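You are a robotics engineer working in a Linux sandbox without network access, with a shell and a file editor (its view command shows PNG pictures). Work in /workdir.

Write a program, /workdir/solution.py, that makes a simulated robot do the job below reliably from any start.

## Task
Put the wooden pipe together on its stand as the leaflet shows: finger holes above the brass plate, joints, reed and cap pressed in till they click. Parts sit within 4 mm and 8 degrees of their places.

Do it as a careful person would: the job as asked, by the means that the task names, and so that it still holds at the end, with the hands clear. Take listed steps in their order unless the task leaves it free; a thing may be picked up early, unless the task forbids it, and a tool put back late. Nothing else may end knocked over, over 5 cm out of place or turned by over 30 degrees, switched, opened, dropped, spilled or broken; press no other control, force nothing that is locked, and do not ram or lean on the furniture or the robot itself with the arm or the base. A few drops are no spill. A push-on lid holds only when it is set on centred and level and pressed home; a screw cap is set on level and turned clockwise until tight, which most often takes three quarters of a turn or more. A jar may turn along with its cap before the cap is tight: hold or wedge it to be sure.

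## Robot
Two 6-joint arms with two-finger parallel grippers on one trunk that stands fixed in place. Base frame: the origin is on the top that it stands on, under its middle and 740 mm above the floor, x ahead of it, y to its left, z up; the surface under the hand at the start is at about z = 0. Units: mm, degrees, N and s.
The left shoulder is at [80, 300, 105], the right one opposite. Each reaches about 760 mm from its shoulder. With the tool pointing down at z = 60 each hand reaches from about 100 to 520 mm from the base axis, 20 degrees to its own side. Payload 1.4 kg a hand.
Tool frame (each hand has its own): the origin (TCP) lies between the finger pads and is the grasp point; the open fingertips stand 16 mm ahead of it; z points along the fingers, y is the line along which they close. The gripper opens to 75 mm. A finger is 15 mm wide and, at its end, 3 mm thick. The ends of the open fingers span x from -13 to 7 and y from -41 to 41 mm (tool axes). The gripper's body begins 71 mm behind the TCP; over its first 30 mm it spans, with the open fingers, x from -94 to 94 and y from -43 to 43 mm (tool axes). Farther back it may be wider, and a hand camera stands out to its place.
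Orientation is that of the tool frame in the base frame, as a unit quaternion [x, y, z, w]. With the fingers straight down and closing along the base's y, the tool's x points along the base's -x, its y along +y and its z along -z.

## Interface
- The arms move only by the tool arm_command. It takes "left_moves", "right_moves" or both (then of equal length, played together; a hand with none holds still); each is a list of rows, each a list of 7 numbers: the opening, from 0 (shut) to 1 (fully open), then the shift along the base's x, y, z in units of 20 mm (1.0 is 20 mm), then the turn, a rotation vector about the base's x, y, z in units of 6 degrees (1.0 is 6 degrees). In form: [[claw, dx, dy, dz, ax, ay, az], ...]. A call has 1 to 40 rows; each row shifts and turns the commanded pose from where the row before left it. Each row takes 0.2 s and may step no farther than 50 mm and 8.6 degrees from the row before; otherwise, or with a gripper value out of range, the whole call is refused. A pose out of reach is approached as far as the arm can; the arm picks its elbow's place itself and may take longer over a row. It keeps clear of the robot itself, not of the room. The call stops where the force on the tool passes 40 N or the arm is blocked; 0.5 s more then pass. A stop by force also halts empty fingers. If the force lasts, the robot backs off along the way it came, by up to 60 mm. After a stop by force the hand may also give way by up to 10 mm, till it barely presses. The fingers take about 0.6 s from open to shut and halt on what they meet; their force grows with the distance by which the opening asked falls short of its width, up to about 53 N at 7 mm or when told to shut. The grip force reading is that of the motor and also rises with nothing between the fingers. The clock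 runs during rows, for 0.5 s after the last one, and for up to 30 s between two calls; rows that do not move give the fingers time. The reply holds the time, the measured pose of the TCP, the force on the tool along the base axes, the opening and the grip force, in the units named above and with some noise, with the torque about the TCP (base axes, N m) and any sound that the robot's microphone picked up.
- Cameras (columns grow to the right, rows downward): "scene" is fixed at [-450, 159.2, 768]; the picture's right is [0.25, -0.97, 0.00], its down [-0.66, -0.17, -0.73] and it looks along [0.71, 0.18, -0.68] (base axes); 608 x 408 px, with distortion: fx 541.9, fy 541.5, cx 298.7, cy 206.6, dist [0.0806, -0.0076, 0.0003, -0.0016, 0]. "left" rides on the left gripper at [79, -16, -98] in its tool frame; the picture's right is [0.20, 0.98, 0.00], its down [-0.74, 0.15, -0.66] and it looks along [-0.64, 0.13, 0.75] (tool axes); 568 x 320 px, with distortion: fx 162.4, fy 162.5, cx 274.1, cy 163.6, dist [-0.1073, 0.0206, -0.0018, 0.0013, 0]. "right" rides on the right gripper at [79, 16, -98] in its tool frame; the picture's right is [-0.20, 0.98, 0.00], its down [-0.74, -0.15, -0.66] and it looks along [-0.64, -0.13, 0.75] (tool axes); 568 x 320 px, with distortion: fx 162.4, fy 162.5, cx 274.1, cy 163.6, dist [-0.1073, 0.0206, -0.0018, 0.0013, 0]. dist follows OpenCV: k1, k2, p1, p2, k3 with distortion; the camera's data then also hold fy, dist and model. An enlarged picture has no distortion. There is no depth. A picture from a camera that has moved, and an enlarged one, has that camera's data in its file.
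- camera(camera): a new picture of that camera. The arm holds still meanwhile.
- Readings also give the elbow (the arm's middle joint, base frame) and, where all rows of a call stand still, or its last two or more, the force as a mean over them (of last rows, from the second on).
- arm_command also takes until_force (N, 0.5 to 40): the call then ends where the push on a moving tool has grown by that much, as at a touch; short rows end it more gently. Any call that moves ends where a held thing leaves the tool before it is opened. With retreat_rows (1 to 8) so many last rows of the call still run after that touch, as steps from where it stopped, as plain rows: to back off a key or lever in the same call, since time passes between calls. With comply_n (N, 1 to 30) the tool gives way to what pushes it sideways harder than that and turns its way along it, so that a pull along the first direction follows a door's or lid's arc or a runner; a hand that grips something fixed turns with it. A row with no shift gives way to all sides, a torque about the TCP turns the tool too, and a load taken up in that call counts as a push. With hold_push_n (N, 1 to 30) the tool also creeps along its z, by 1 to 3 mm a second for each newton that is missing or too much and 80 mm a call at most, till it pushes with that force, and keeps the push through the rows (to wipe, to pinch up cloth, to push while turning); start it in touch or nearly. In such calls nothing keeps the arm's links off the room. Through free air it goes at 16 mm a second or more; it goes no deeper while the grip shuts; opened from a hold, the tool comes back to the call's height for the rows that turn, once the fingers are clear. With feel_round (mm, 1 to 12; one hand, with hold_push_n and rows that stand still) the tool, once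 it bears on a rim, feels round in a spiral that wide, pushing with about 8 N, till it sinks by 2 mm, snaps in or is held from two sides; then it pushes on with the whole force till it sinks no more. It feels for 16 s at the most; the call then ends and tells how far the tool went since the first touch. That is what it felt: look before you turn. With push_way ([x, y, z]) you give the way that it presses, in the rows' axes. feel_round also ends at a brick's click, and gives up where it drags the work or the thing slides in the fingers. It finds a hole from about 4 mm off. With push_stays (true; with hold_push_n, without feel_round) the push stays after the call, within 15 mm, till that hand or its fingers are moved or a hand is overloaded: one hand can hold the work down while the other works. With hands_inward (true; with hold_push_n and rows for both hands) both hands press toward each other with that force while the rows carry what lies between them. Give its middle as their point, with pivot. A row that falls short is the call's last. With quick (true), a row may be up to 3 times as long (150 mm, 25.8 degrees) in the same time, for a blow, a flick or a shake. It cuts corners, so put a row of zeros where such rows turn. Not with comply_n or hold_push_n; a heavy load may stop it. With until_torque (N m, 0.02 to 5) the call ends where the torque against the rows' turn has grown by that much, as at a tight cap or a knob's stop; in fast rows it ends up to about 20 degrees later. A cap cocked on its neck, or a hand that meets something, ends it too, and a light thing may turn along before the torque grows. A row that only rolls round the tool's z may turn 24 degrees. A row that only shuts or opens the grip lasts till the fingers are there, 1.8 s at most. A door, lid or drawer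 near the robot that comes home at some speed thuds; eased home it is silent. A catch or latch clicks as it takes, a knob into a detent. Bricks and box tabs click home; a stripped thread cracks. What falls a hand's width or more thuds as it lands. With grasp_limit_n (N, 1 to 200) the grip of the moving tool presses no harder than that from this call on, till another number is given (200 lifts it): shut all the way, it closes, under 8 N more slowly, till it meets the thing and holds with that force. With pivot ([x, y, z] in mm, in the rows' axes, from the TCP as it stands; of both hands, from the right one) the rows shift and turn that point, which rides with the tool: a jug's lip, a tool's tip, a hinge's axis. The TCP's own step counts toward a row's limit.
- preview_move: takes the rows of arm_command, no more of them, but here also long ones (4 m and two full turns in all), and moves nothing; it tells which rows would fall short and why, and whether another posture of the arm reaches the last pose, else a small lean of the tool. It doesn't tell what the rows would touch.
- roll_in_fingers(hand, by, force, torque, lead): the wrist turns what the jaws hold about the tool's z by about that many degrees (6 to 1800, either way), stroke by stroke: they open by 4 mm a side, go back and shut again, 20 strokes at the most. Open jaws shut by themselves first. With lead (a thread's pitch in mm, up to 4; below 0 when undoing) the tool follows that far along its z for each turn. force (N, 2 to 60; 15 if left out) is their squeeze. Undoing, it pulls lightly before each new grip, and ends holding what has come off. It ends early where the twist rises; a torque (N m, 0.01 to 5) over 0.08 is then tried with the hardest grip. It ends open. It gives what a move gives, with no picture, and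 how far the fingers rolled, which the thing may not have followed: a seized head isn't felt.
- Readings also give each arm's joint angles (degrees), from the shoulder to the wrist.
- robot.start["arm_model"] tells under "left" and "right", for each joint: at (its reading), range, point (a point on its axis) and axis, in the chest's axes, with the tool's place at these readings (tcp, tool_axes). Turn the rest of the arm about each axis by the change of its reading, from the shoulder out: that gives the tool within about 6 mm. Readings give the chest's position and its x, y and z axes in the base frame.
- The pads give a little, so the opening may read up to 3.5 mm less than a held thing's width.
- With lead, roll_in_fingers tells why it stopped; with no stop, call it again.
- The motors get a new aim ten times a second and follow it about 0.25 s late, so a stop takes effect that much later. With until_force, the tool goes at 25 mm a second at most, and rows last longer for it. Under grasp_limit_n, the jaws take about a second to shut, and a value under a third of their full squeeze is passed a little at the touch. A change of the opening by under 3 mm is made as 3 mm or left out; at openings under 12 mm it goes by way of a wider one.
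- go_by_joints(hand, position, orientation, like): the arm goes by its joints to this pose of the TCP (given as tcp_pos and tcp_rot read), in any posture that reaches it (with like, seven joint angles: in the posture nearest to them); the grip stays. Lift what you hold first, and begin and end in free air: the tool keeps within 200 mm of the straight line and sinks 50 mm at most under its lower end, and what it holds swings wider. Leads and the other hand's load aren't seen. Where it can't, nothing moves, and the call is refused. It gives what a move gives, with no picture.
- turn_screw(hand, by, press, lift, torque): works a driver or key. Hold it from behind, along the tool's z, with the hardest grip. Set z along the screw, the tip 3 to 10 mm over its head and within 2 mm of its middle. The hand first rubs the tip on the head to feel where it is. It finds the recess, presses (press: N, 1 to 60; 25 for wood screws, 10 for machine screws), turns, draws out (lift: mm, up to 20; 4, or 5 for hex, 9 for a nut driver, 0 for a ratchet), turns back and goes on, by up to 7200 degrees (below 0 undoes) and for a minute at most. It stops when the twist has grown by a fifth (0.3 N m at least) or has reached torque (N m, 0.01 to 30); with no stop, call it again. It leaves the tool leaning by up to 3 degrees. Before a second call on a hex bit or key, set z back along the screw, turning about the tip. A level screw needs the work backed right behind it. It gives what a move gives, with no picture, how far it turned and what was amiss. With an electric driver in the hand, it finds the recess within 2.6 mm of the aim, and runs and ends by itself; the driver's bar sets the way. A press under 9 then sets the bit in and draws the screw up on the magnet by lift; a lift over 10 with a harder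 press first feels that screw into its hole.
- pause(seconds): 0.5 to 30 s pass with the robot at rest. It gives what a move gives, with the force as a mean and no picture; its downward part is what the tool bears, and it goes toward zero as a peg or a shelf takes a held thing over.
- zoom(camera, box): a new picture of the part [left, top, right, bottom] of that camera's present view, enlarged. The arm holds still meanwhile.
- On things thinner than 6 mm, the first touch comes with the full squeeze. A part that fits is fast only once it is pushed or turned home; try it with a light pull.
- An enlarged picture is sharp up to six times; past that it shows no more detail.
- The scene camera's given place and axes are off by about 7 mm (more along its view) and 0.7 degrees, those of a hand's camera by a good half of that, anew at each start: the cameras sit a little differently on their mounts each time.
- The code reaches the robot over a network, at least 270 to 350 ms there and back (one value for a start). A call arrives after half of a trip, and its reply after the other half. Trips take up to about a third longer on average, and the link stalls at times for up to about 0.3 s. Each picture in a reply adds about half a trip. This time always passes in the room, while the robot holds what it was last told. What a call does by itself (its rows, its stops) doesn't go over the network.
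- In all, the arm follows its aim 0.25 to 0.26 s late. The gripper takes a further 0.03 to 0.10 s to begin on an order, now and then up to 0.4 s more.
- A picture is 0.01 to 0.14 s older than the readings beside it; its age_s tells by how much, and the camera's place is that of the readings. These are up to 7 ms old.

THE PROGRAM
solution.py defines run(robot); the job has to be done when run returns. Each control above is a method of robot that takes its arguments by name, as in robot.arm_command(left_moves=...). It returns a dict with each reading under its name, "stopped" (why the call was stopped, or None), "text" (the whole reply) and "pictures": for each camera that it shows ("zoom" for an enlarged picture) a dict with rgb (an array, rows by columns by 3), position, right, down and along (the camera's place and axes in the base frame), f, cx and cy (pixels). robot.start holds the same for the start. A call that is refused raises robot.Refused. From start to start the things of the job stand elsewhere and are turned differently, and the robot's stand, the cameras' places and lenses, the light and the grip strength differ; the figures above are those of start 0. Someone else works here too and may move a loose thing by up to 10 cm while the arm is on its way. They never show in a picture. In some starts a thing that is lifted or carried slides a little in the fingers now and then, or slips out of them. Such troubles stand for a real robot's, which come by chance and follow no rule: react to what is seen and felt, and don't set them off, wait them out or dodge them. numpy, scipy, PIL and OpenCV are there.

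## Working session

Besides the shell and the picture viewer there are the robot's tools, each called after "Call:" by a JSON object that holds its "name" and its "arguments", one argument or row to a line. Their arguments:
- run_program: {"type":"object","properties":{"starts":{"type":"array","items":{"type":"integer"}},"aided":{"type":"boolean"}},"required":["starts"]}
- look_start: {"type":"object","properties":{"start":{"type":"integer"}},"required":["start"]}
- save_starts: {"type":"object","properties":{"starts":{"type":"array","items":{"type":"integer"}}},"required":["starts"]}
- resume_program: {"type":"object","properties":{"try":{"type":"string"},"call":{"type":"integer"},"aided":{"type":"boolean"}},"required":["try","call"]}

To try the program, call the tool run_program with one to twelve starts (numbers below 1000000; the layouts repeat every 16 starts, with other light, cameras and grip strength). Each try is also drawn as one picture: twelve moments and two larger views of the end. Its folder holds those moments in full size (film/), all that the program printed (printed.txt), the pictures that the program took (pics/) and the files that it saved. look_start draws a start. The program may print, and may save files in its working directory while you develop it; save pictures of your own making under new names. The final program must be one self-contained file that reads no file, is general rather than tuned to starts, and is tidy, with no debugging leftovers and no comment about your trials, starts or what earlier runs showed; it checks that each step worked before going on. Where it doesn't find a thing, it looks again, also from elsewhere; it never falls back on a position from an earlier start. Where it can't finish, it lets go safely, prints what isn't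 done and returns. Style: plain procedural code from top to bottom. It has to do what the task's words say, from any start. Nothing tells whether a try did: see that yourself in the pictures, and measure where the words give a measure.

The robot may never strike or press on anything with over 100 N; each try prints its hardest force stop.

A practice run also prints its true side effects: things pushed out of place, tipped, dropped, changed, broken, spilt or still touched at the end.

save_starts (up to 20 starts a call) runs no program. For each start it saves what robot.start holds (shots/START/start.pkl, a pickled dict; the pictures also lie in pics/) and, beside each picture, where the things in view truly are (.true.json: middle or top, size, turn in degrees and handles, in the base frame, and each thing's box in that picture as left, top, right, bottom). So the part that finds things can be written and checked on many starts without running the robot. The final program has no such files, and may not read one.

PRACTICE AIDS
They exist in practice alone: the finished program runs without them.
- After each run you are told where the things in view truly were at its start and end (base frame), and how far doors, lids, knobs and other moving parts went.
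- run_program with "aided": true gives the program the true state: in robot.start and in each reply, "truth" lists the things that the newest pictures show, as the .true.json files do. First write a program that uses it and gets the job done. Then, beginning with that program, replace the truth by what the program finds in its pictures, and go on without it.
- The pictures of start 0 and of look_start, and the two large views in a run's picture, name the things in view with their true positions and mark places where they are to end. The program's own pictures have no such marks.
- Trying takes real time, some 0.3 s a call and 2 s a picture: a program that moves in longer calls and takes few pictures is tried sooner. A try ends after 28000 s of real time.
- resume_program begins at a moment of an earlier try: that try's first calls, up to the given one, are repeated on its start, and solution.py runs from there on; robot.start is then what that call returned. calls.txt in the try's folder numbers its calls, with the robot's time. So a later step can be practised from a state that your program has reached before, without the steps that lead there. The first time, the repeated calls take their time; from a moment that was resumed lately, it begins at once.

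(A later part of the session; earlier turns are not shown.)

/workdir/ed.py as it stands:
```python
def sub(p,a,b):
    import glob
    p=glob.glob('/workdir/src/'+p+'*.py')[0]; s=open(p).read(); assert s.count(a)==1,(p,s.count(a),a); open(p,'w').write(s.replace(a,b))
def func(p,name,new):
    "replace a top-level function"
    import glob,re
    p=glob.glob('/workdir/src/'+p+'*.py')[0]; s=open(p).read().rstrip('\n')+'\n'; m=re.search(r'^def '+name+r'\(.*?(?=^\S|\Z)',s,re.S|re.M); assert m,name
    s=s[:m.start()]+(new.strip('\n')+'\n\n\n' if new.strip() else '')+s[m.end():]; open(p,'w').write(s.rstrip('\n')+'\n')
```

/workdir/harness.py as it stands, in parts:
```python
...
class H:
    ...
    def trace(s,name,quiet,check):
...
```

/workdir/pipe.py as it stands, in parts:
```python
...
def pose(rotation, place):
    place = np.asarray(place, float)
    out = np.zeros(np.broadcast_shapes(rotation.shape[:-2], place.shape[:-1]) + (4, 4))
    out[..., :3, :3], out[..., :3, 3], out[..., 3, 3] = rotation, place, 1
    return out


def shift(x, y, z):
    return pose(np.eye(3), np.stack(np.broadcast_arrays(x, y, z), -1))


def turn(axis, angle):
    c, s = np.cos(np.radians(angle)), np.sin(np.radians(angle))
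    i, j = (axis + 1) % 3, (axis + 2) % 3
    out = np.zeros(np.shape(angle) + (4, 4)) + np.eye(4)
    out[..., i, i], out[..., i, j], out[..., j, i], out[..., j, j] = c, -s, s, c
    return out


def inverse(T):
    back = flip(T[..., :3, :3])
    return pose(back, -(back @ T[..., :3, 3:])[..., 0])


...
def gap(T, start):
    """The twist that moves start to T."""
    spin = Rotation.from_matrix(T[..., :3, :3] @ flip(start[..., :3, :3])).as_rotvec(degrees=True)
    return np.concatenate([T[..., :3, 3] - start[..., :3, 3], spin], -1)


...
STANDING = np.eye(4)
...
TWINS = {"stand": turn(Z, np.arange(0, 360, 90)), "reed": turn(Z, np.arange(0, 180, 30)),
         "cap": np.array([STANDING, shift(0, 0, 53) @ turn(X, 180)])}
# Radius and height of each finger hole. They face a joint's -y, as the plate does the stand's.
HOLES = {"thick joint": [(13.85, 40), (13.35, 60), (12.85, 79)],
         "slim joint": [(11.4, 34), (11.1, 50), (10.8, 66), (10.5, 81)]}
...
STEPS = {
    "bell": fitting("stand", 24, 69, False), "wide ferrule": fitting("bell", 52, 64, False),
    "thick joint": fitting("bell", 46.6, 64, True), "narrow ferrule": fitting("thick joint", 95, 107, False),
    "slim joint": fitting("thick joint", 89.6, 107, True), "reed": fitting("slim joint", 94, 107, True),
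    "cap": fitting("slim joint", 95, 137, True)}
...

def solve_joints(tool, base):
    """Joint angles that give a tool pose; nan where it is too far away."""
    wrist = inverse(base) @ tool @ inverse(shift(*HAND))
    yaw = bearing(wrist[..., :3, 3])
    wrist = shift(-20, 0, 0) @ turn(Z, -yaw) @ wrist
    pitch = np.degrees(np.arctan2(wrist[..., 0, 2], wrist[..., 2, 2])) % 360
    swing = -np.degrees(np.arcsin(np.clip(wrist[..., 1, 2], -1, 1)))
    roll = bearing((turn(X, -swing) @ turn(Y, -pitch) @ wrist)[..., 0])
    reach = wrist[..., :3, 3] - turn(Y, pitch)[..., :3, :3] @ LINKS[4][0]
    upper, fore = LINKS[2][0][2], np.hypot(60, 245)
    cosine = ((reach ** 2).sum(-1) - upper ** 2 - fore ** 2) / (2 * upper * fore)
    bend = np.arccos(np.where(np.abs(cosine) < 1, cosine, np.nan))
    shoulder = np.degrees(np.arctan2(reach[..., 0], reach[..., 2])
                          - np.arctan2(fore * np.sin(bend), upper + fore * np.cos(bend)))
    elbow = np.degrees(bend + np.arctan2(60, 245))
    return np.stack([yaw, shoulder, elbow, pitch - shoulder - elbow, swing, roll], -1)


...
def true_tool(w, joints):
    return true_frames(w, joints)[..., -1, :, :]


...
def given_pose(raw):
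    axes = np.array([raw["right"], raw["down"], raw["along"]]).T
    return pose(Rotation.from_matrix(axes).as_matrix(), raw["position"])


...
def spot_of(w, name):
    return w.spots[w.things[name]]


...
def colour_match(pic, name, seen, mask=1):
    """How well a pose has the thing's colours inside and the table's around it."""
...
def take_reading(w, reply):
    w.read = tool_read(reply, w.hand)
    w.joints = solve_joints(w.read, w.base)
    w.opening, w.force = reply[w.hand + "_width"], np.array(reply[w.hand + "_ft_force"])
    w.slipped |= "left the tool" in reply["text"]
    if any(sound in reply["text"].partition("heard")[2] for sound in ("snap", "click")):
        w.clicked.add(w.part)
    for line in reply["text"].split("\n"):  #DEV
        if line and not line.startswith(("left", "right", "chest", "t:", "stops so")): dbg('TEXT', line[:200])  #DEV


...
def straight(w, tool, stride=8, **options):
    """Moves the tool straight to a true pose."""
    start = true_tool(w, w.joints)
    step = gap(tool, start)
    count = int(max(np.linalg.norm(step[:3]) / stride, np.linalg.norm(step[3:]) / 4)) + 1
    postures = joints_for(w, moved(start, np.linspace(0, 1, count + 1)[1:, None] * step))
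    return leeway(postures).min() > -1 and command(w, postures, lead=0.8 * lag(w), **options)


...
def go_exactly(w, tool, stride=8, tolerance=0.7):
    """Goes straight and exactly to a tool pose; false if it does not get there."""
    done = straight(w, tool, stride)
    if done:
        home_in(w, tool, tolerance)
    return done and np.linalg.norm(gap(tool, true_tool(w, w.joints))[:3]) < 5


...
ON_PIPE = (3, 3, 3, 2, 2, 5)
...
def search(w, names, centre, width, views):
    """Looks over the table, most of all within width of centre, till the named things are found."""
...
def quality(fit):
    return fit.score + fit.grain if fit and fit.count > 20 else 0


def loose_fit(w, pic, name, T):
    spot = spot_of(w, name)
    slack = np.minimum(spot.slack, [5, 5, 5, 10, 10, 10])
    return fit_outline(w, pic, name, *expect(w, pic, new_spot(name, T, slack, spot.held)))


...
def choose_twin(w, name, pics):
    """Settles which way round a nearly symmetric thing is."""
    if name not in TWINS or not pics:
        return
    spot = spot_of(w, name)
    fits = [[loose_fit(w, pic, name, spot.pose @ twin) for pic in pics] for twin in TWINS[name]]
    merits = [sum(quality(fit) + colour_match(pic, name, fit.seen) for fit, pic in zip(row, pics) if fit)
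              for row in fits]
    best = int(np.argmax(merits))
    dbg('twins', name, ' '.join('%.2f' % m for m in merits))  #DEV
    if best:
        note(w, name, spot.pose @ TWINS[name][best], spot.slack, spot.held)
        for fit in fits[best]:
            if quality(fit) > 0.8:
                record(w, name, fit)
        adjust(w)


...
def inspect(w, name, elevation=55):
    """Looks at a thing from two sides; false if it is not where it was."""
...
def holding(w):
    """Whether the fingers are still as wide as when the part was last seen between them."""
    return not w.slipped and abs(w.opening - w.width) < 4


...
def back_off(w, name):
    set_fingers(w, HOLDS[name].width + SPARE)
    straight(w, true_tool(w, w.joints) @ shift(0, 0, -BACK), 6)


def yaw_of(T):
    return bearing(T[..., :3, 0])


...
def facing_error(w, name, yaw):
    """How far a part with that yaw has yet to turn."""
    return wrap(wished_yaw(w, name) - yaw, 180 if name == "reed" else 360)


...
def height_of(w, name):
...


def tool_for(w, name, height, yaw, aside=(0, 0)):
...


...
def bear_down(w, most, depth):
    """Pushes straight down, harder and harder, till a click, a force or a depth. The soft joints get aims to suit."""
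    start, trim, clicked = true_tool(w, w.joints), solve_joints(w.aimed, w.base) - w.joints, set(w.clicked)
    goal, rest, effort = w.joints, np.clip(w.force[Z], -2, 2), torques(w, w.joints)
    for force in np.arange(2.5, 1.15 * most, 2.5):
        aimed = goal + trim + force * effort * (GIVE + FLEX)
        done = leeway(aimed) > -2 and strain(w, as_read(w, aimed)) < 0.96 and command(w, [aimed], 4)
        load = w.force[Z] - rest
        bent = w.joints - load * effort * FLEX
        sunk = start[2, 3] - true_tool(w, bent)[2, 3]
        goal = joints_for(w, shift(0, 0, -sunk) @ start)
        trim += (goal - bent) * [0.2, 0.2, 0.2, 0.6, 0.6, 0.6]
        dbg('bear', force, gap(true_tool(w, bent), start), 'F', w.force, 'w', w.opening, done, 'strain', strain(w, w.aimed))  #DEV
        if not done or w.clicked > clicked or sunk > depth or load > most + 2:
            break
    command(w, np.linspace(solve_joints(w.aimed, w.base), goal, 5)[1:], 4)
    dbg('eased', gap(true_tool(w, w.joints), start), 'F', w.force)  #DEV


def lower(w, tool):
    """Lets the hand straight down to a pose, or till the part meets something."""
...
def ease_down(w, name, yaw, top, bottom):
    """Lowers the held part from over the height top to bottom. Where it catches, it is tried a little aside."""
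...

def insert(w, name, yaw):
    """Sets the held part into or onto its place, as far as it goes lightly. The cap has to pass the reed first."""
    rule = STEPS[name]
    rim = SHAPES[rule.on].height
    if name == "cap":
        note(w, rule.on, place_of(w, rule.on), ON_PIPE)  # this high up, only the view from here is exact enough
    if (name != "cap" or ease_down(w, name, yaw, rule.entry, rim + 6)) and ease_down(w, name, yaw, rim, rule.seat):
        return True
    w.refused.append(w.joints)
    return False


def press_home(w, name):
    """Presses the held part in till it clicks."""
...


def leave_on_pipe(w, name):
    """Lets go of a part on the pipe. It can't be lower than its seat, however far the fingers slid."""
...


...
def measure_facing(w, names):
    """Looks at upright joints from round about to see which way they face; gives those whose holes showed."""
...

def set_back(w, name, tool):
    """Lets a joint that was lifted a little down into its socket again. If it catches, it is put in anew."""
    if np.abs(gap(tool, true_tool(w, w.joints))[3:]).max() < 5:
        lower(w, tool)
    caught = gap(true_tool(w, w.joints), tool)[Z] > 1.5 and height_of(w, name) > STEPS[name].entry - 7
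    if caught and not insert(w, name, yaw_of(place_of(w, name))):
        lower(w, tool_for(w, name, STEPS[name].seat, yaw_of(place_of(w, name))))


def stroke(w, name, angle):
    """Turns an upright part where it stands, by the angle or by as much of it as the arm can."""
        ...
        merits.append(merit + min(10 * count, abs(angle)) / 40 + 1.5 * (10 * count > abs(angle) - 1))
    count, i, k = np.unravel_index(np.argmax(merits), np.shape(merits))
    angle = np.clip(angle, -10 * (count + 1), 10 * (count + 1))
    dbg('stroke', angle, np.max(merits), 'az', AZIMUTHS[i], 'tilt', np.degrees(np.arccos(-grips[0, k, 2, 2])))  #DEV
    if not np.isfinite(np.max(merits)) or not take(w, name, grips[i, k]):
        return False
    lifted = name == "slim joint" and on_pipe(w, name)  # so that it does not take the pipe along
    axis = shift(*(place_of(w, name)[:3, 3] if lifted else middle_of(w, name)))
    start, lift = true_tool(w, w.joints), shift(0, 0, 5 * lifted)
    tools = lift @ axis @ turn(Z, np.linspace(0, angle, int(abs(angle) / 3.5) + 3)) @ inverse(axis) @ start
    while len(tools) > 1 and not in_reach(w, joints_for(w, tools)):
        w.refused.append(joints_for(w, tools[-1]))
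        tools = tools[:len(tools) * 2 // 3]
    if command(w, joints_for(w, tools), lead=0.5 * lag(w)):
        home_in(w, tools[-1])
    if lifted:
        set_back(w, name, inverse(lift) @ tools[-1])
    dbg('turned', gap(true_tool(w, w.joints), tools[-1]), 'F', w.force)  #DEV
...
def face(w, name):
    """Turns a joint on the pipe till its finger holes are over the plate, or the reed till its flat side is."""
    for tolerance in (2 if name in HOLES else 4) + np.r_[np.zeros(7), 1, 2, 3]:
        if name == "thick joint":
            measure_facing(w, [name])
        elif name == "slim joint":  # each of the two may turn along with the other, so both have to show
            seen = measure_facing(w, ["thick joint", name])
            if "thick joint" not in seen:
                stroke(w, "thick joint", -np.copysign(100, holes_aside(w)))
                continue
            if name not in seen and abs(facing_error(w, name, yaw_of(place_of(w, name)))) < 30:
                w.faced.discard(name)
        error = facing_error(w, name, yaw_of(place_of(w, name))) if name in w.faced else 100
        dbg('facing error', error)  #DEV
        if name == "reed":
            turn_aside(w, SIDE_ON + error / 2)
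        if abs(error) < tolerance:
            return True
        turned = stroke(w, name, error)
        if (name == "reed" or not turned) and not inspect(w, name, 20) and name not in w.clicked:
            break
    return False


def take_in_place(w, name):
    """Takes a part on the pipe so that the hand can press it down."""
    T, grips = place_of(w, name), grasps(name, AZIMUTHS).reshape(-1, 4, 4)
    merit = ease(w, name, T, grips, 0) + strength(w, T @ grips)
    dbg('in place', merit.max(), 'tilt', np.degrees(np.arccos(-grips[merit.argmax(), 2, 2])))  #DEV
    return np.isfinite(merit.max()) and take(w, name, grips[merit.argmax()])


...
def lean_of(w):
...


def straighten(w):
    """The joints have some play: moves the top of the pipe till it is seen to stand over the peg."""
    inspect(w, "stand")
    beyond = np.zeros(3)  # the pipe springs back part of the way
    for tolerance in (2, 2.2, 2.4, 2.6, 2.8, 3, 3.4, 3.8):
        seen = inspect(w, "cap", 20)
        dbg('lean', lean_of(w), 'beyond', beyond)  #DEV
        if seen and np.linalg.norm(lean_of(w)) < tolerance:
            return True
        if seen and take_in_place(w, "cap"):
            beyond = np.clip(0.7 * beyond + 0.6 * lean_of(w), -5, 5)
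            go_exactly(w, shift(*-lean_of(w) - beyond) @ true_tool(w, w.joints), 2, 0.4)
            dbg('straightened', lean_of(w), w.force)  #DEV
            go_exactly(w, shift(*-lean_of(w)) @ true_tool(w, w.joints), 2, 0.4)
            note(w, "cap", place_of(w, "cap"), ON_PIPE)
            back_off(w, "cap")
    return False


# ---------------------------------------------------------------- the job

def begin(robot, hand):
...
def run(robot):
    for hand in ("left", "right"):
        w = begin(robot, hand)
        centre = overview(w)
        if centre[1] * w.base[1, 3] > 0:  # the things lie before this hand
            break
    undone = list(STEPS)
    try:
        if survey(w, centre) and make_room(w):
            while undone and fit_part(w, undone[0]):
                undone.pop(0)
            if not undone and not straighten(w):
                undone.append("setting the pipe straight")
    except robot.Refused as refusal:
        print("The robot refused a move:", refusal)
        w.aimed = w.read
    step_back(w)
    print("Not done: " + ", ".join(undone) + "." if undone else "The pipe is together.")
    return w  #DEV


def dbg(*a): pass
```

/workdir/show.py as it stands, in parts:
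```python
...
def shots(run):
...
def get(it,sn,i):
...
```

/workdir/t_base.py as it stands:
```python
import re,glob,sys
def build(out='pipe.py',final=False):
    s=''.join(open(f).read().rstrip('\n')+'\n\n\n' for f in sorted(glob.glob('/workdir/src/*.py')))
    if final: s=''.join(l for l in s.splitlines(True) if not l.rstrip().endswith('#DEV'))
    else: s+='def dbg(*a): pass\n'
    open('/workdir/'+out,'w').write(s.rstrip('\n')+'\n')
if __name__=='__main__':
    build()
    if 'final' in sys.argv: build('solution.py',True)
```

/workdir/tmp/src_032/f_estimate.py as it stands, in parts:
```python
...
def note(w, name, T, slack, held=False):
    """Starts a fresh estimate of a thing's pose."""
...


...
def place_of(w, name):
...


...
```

```bash
cd /workdir && cat > e2.py <<'E'
from ed import *
# stretched arm
sub('c_','''def solve_joints(tool, base):
    """Joint angles that give a tool pose; nan where it is too far away."""''','''def solve_joints(tool, base, stretch=False):
    """Joint angles that give a tool pose. Where it is too far away they are nan, or those of the stretched arm."""''')
sub('c_','''    bend = np.arccos(np.where(np.abs(cosine) < 1, cosine, np.nan))''','''    bend = np.arccos(np.where(np.abs(cosine) < 1, cosine, 1 if stretch else np.nan))''')
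sub('i_','''    w.joints = solve_joints(w.read, w.base)''','''    w.joints = solve_joints(w.read, w.base, stretch=True)''')
sub('m_','''    start, trim, clicked = true_tool(w, w.joints), solve_joints(w.aimed, w.base) - w.joints, set(w.clicked)''',
 '''    start, trim, clicked = true_tool(w, w.joints), solve_joints(w.aimed, w.base, True) - w.joints, set(w.clicked)''')
sub('m_','''np.linspace(solve_joints(w.aimed, w.base), goal, 5)''','''np.linspace(solve_joints(w.aimed, w.base, True), goal, 5)''')
sub('z_','''    except robot.Refused as refusal:
        print("The robot refused a move:", refusal)
''','''    except (robot.Refused, ValueError) as trouble:
        print("The work had to stop:", trouble)
''')
# end for end
sub('b_','''         "cap": np.array([STANDING, shift(0, 0, 53) @ turn(X, 180)])}''',
 '''         **{name: np.array([STANDING, shift(0, 0, length) @ turn(X, 180)])
            for name, length in (("cap", 53), ("thick joint", 110), ("slim joint", 110))}}''')
sub('k_','''    if name not in TWINS or not pics:
        return
''','''    if name not in TWINS or not pics or (name in HOLES and place_of(w, name)[2, 2] > 0.9 and not name in w.lost):
        return
''')
# shallow joint
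sub('m_','''def insert(w, name, yaw):''','''def shallow(w, name):
    """Whether a part is the slim joint and only in the wide mouth of its socket, from where it can topple."""
    return name == "slim joint" and height_of(w, name) > STEPS[name].seat + 8


def nudge(w, name):
    """Pushes a joint past the mouth of its socket, too lightly for it to click."""
    if holding(w) and shallow(w, name):
        bear_down(w, 7, height_of(w, name) - STEPS[name].seat - 6)
        dbg('nudged', height_of(w, name) - STEPS[name].seat)  #DEV


def insert(w, name, yaw):''')
sub('m_','''ease_down(w, name, yaw, rim, rule.seat):
        return True
''','''ease_down(w, name, yaw, rim, rule.seat):
        nudge(w, name)
        return True
''')
func('m_','set_back','''def set_back(w, name, tool):
    """Lets a joint that was lifted a little down into its socket again. If it catches, it is put in anew."""
    rule, yaw = STEPS[name], yaw_of(place_of(w, name))
    if np.abs(gap(tool, true_tool(w, w.joints))[3:]).max() < 5:
        lower(w, tool)
    if height_of(w, name) < rule.entry - 4:
        nudge(w, name)
    elif not insert(w, name, yaw):
        lower(w, tool_for(w, name, rule.seat, yaw))
''')
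sub('m_','''    start, lift = true_tool(w, w.joints), shift(0, 0, 5 * lifted)
''','''    start = true_tool(w, w.joints)
    lift = shift(0, 0, np.clip(STEPS[name].entry - 3.5 - height_of(w, name), 2, 9) if lifted else 0)
''')
sub('m_','''    for tolerance in (2 if name in HOLES else 4) + np.r_[np.zeros(7), 1, 2, 3]:''',
 '''    for tolerance in {"thick joint": 2, "slim joint": 3, "reed": 4}[name] + np.r_[np.zeros(7), 1, 2, 3]:''')
sub('m_','''take_in_place(w, name):
            press_home(w, name)
            leave_on_pipe(w, name)
    return False
''','''take_in_place(w, name):
            if shallow(w, name):  # it may lean, and would jam
                insert(w, name, yaw_of(place_of(w, name)))
            press_home(w, name)
            leave_on_pipe(w, name)
    return False
''')
func('m_','straighten','''def straighten(w):
    """The joints have some play: moves the top of the pipe till it stands over the peg and still faces right."""
    inspect(w, "stand")
    beyond = np.zeros(3)  # the pipe springs back part of the way
    for tolerance in np.linspace(2, 3.8, 10):
        seen = inspect(w, "cap", 20)
        dbg('lean', lean_of(w), 'beyond', beyond)  #DEV
        if seen and np.linalg.norm(lean_of(w)) < tolerance:
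            measure_facing(w, ["thick joint"])
            if abs(facing_error(w, "thick joint", yaw_of(place_of(w, "thick joint")))) < tolerance + 1:
                return True
            face(w, "thick joint")
        elif seen and take_in_place(w, "cap"):
            beyond = np.clip(0.7 * beyond + 0.6 * lean_of(w), -5, 5)
            go_exactly(w, shift(*-lean_of(w) - beyond) @ true_tool(w, w.joints), 2, 0.4)
            dbg('straightened', lean_of(w), w.force)  #DEV
            go_exactly(w, shift(*-lean_of(w)) @ true_tool(w, w.joints), 2, 0.4)
            note(w, "cap", place_of(w, "cap"), ON_PIPE)
            back_off(w, "cap")
    return False
''')
E
python3 e2.py && python3 t_base.py && grep -n "solve_joints" src/*.py | cut -c1-150; grep -n "lost" src/*.py | cut -c1-150; grep -n "def read_picture" -A22 src/e_picture.py | cut -d- -f2- | cut -c1-150; grep -n "def note" -B12 -A14 src/f_estimate.py | cut -d- -f2- | cut -c1-150
```

```text
src/c_arm.py:29:def solve_joints(tool, base, stretch=False):
src/c_arm.py:87:    true = joints = solve_joints(tool, moved(w.base, w.errors[BASE]))
src/e_picture.py:16:    joints = solve_joints(given_pose(raw) @ inverse(w.mount), w.base) if by_hand else w.joints
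src/i_moves.py:12:    w.joints = solve_joints(w.read, w.base, stretch=True)
src/m_fit.py:33:    start, trim, clicked = true_tool(w, w.joints), solve_joints(w.aimed, w.base, True) - w.joints, set(w.clicked)
src/m_fit.py:46:    command(w, np.linspace(solve_joints(w.aimed, w.base, True), goal, 5)[1:], 4)
src/z_run.py:17:    chain = frames(solve_joints(tool_read(start, other), bases[other]), bases[other])
src/f_estimate.py:6:    w.things, w.spots, w.sightings, w.lost, w.faced = {}, [], [], {}, set()
src/f_estimate.py:23:    w.lost.pop(name, None)
src/h_paths.py:29:    for name, T in {**w.lost, **standing}.items():
src/k_close.py:51:    if name not in TWINS or not pics or (name in HOLES and place_of(w, name)[2, 2] > 0.9 and not name in w.lost):
src/k_close.py:130:    w.lost[name] = shift(0, 0, -middle_of(w, name)[2] * spot_of(w, name).held) @ place_of(w, name)
src/m_fit.py:343:    centre = w.lost[name][:3, 3] if name in w.lost else np.mean(w.table, axis=0)
src/z_run.py:36:    ahead = bearing(w.lost["leaflet"][:3, 3] - w.base[:3, 3]) if "leaflet" in w.lost else 0
src/z_run.py:64:                del w.lost[name]
14:def read_picture(w, raw, by_hand):
    """An undistorted picture with its edge maps and the posture it was taken in."""
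    joints = solve_joints(given_pose(raw) @ inverse(w.mount), w.base) if by_hand else w.joints
    tones = cv2.GaussianBlur(25 * np.sqrt(raw["rgb"].astype(np.float32) + 10) @ TONES.T, (0, 0), 0.8)
    dx, dy = cv2.Sobel(tones, -1, 1, 0) / 8, cv2.Sobel(tones, -1, 0, 1) / 8
    grain = np.dstack([(dx * dx - dy * dy).sum(2), (2 * dx * dy).sum(2)])
    grain /= np.linalg.norm(grain, axis=2, keepdims=True) + 40
    pic = SimpleNamespace(rgb=raw["rgb"], tones=tones, grain=cv2.GaussianBlur(grain, (0, 0), 1.2), focal=raw["f"],
                          centre=np.array([raw["cx"], raw["cy"]]), by_hand=by_hand, joints=joints,
                          opening=w.opening, colours=None)
    pic.tint = table_tint(w, pic)
    return pic


def table_tint(w, pic):
    """The redness and yellowness that a camera gives the table: the commonest warm ones that it has seen there."""
    uv = pixels(pic, carry(inverse(camera_of(w, pic.joints, pic.by_hand)), TABLE))
    seen = np.log(sample(pic.rgb, uv[within(pic, uv)]) + 12.0) @ SHADES[1:].T
    w.tints[int(pic.by_hand)] += np.histogram2d(*seen.T, [np.r_[TINTS, 0.41] - 0.005] * 2)[0]
    tints = np.column_stack(grid(TINTS, TINTS))
    counts = cv2.GaussianBlur(w.tints[int(pic.by_hand)], (0, 0), 1.5).ravel()
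    return tints[np.argmax(counts * np.exp(6 * np.minimum(tints.sum(1), 0.45)))]



def new_spot(name, T, slack, held=False):
    """An estimate of a thing's pose, unsure by slack; a held thing's pose is in the tool's frame."""
    arm = lever(-T[:3, :3] @ SHAPES[name].middle)
    spin = np.r_[0, 0, 0, T[:3, 2]] * SHAPES[name].turned  # an outline tells nothing of this turn
    root = arm @ (np.eye(6) - np.outer(spin, spin)) @ np.diag(slack)
    spread = root @ root.T + 0.1 * np.outer(spin, spin)
    return SimpleNamespace(pose=T, guess=T, slack=slack, spread=spread, prior=np.linalg.inv(spread), held=held,
                           coupling=np.zeros((6, len(ERRORS))), views=0)


19:def note(w, name, T, slack, held=False):
    """Starts a fresh estimate of a thing's pose."""
    w.spots.append(new_spot(name, T, slack, held))
    w.things[name] = len(w.spots) - 1
    w.lost.pop(name, None)


def spot_of(w, name):
    return w.spots[w.things[name]]


def place_of(w, name):
    spot = spot_of(w, name)
    return true_tool(w, w.joints) @ spot.pose if spot.held else spot.pose
```

```bash
cd /workdir && python3 - <<'E'
from ed import *
sub('e_','solve_joints(given_pose(raw) @ inverse(w.mount), w.base) if','solve_joints(given_pose(raw) @ inverse(w.mount), w.base, True) if')
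sub('i_','solve_joints(w.read, w.base, stretch=True)','solve_joints(w.read, w.base, True)')
sub('k_',' > 0.9 and not name in w.lost):',' > 0.9):')
E
python3 t_base.py && cat > t_twin.py <<'E'
from show import *
import glob,re
for r in sorted(glob.glob('runs/030_*')+glob.glob('runs/027_*')):
    run=r[5:]
    try: L=open(r+'/trace.txt').read().split('\n'); it,sn=shots(run)
    except Exception as e: print(run,e); continue
    out={'thick joint':[],'slim joint':[]}; inside=None
    for l in L:
        m=re.search(r'inspect\((thick joint|slim joint)\)',l)
        if m: inside=m.group(1); continue
        if inside and re.search(r'^\s*\d+\s+\S+\s+-> ',l): inside=None
        if inside and f'recheck {inside} hand' in l and 'FAIL' not in l:
            i=int(l.split()[0])
            if i not in sn: continue
            w,pic=get(it,sn,i)
            if inside not in w.things or place_of(w,inside)[2,2]>.9 or len(out[inside])>5: continue
            T=spot_of(w,inside).pose; fits=[loose_fit(w,pic,inside,T@t) for t in TWINS[inside]]
            out[inside].append('%d:%+.2f/%+.2f'%(i,quality(fits[0])-quality(fits[1]),*[colour_match(pic,inside,fits[0].seen)-colour_match(pic,inside,fits[1].seen) if all(fits) else 9]))
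    print(run[4:],'thick',*out['thick joint'],'| slim',*out['slim joint'],flush=True); del it,sn
E
OMP_NUM_THREADS=1 timeout 550 python3 t_twin.py
```

```text
start60 thick 183:+0.85/+0.02 186:+0.92/+0.11 | slim
start61 thick 181:+0.69/+0.24 184:+0.61/+0.14 | slim
start62 thick 219:+0.62/+0.11 222:+0.58/+0.13 | slim
start63 thick 188:+0.91/-0.01 191:+0.78/+0.16 | slim 509:+0.62/+0.11 512:+0.50/+0.11 541:+0.51/+0.10 544:+0.43/+0.03
start64 thick | slim
start65 thick 44:+0.80/+0.02 47:+0.78/+0.25 | slim
start66 thick 150:+0.66/+0.24 153:+0.58/+0.20 | slim
start67 thick 241:+0.59/+0.18 244:+0.55/+0.25 269:+0.79/+0.19 272:+0.62/+0.15 | slim
start68 thick 154:+0.74/-0.04 157:+0.83/+0.07 | slim
027_start69 [Errno 2] No such file or directory: 'runs/027_start69/log.pkl'
start70 thick 171:+0.74/+0.25 174:+0.65/+0.11 | slim
start71 thick 54:+0.67/+0.04 57:+0.77/+0.21 204:+0.64/+0.08 207:+0.70/+0.26 | slim 493:+0.65/-0.02 496:+0.78/+0.08
start72 thick 42:+0.72/+0.07 45:+0.85/-0.03 166:+0.84/+0.02 169:+0.66/-0.01 204:+0.33/+0.04 207:+0.76/+0.23 | slim
start73 thick 39:+0.59/+0.05 42:+0.72/+0.25 194:+0.82/+0.25 197:+0.69/+0.22 224:+0.58/+0.20 227:+0.61/+0.02 | slim
start75 thick 162:+0.77/-0.06 165:+0.78/+0.14 188:+0.66/+0.02 191:+0.71/+0.18 | slim 766:+0.50/+0.13 769:+0.40/-0.10 795:+0.63/+0.10 798:+0.57/+0.03
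start77 thick 193:+0.60/+0.21 196:+0.48/+0.14 | slim
start78 thick 205:+0.62/+0.11 208:+0.64/+0.17 244:+0.36/+0.10 247:+0.56/+0.14 286:+0.55/+0.13 289:+0.64/+0.11 | slim
start80 thick 165:+0.70/+0.12 168:+0.57/+0.16 193:+0.51/+0.12 196:+0.57/+0.17 223:+0.74/+0.22 226:+0.68/+0.23 | slim
start81 thick 332:+0.82/+0.21 335:+0.82/+0.23 | slim 656:+0.51/+0.07 659:+0.50/+0.11
start83 thick 224:+0.68/+0.19 227:+0.67/+0.22 255:+0.73/+0.22 258:+0.84/+0.16 | slim 536:+0.50/+0.09 539:+0.46/+0.05
start84 thick 164:+0.71/-0.03 167:+0.90/+0.11 | slim
start85 thick 206:+0.71/+0.15 209:+0.69/-0.01 | slim
start86 thick 157:+0.77/+0.17 160:+0.75/+0.16 | slim
start87 thick 72:+0.72/+0.05 75:+0.64/+0.24 191:+0.47/+0.06 194:+0.80/+0.13 | slim 471:-0.66/+0.04 474:-0.70/+0.00
```

```bash
cd /workdir && export OMP_NUM_THREADS=1 && python3 t_base.py final && python3 t_lint.py; wc -l solution.py; grep -n "DEV" solution.py | head; python3 -c "import solution; print('ok')"; diff <(cat tmp/final_032.py) solution.py
```

```text
unused globals {'run'}
unused attr prior
[] 2166 lines False False
2165 solution.py
ok
234c234,235
<          "cap": np.array([STANDING, shift(0, 0, 53) @ turn(X, 180)])}
---
>          **{name: np.array([STANDING, shift(0, 0, length) @ turn(X, 180)])
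>             for name, length in (("cap", 53), ("thick joint", 110), ("slim joint", 110))}}
292,293c293,294
< def solve_joints(tool, base):
<     """Joint angles that give a tool pose; nan where it is too far away."""
---
> def solve_joints(tool, base, stretch=False):
>     """Joint angles that give a tool pose. Where it is too far away they are nan, or those of the stretched arm."""
303c304
<     bend = np.arccos(np.where(np.abs(cosine) < 1, cosine, np.nan))
---
>     bend = np.arccos(np.where(np.abs(cosine) < 1, cosine, 1 if stretch else np.nan))
499c500
<     joints = solve_joints(given_pose(raw) @ inverse(w.mount), w.base) if by_hand else w.joints
---
>     joints = solve_joints(given_pose(raw) @ inverse(w.mount), w.base, True) if by_hand else w.joints
971c972
<     w.joints = solve_joints(w.read, w.base)
---
>     w.joints = solve_joints(w.read, w.base, True)
1332c1333
<     if name not in TWINS or not pics:
---
>     if name not in TWINS or not pics or (name in HOLES and place_of(w, name)[2, 2] > 0.9):
1665c1666
<     start, trim, clicked = true_tool(w, w.joints), solve_joints(w.aimed, w.base) - w.joints, set(w.clicked)
---
>     start, trim, clicked = true_tool(w, w.joints), solve_joints(w.aimed, w.base, True) - w.joints, set(w.clicked)
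1677c1678
<     command(w, np.linspace(solve_joints(w.aimed, w.base), goal, 5)[1:], 4)
---
>     command(w, np.linspace(solve_joints(w.aimed, w.base, True), goal, 5)[1:], 4)
1705a1707,1717
> def shallow(w, name):
>     """Whether a part is the slim joint and only in the wide mouth of its socket, from where it can topple."""
>     return name == "slim joint" and height_of(w, name) > STEPS[name].seat + 8
> 
> 
> def nudge(w, name):
>     """Pushes a joint past the mouth of its socket, too lightly for it to click."""
>     if holding(w) and shallow(w, name):
>         bear_down(w, 7, height_of(w, name) - STEPS[name].seat - 6)
> 
> 
1712a1725
>         nudge(w, name)
1848a1862
>     rule, yaw = STEPS[name], yaw_of(place_of(w, name))
1851,1853c1865,1868
<     caught = gap(true_tool(w, w.joints), tool)[Z] > 1.5 and height_of(w, name) > STEPS[name].entry - 7
<     if caught and not insert(w, name, yaw_of(place_of(w, name))):
<         lower(w, tool_for(w, name, STEPS[name].seat, yaw_of(place_of(w, name))))
---
>     if height_of(w, name) < rule.entry - 4:
>         nudge(w, name)
>     elif not insert(w, name, yaw):
>         lower(w, tool_for(w, name, rule.seat, yaw))
1870c1885,1886
<     start, lift = true_tool(w, w.joints), shift(0, 0, 5 * lifted)
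---
>     start = true_tool(w, w.joints)
>     lift = shift(0, 0, np.clip(STEPS[name].entry - 3.5 - height_of(w, name), 2, 9) if lifted else 0)
1905c1921
<     for tolerance in (2 if name in HOLES else 4) + np.r_[np.zeros(7), 1, 2, 3]:
---
>     for tolerance in {"thick joint": 2, "slim joint": 3, "reed": 4}[name] + np.r_[np.zeros(7), 1, 2, 3]:
2017a2034,2035
>             if shallow(w, name):  # it may lean, and would jam
>                 insert(w, name, yaw_of(place_of(w, name)))
2028c2046
<     """The joints have some play: moves the top of the pipe till it is seen to stand over the peg."""
---
>     """The joints have some play: moves the top of the pipe till it stands over the peg and still faces right."""
2031c2049
<     for tolerance in (2, 2.2, 2.4, 2.6, 2.8, 3, 3.4, 3.8):
---
>     for tolerance in np.linspace(2, 3.8, 10):
2034,2035c2052,2056
<             return True
<         if seen and take_in_place(w, "cap"):
---
>             measure_facing(w, ["thick joint"])
>             if abs(facing_error(w, "thick joint", yaw_of(place_of(w, "thick joint")))) < tolerance + 1:
>                 return True
>             face(w, "thick joint")
>         elif seen and take_in_place(w, "cap"):
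2140,2141c2161,2162
<     except robot.Refused as refusal:
<         print("The robot refused a move:", refusal)
---
>     except (robot.Refused, ValueError) as trouble:
>         print("The work had to stop:", trouble)
```

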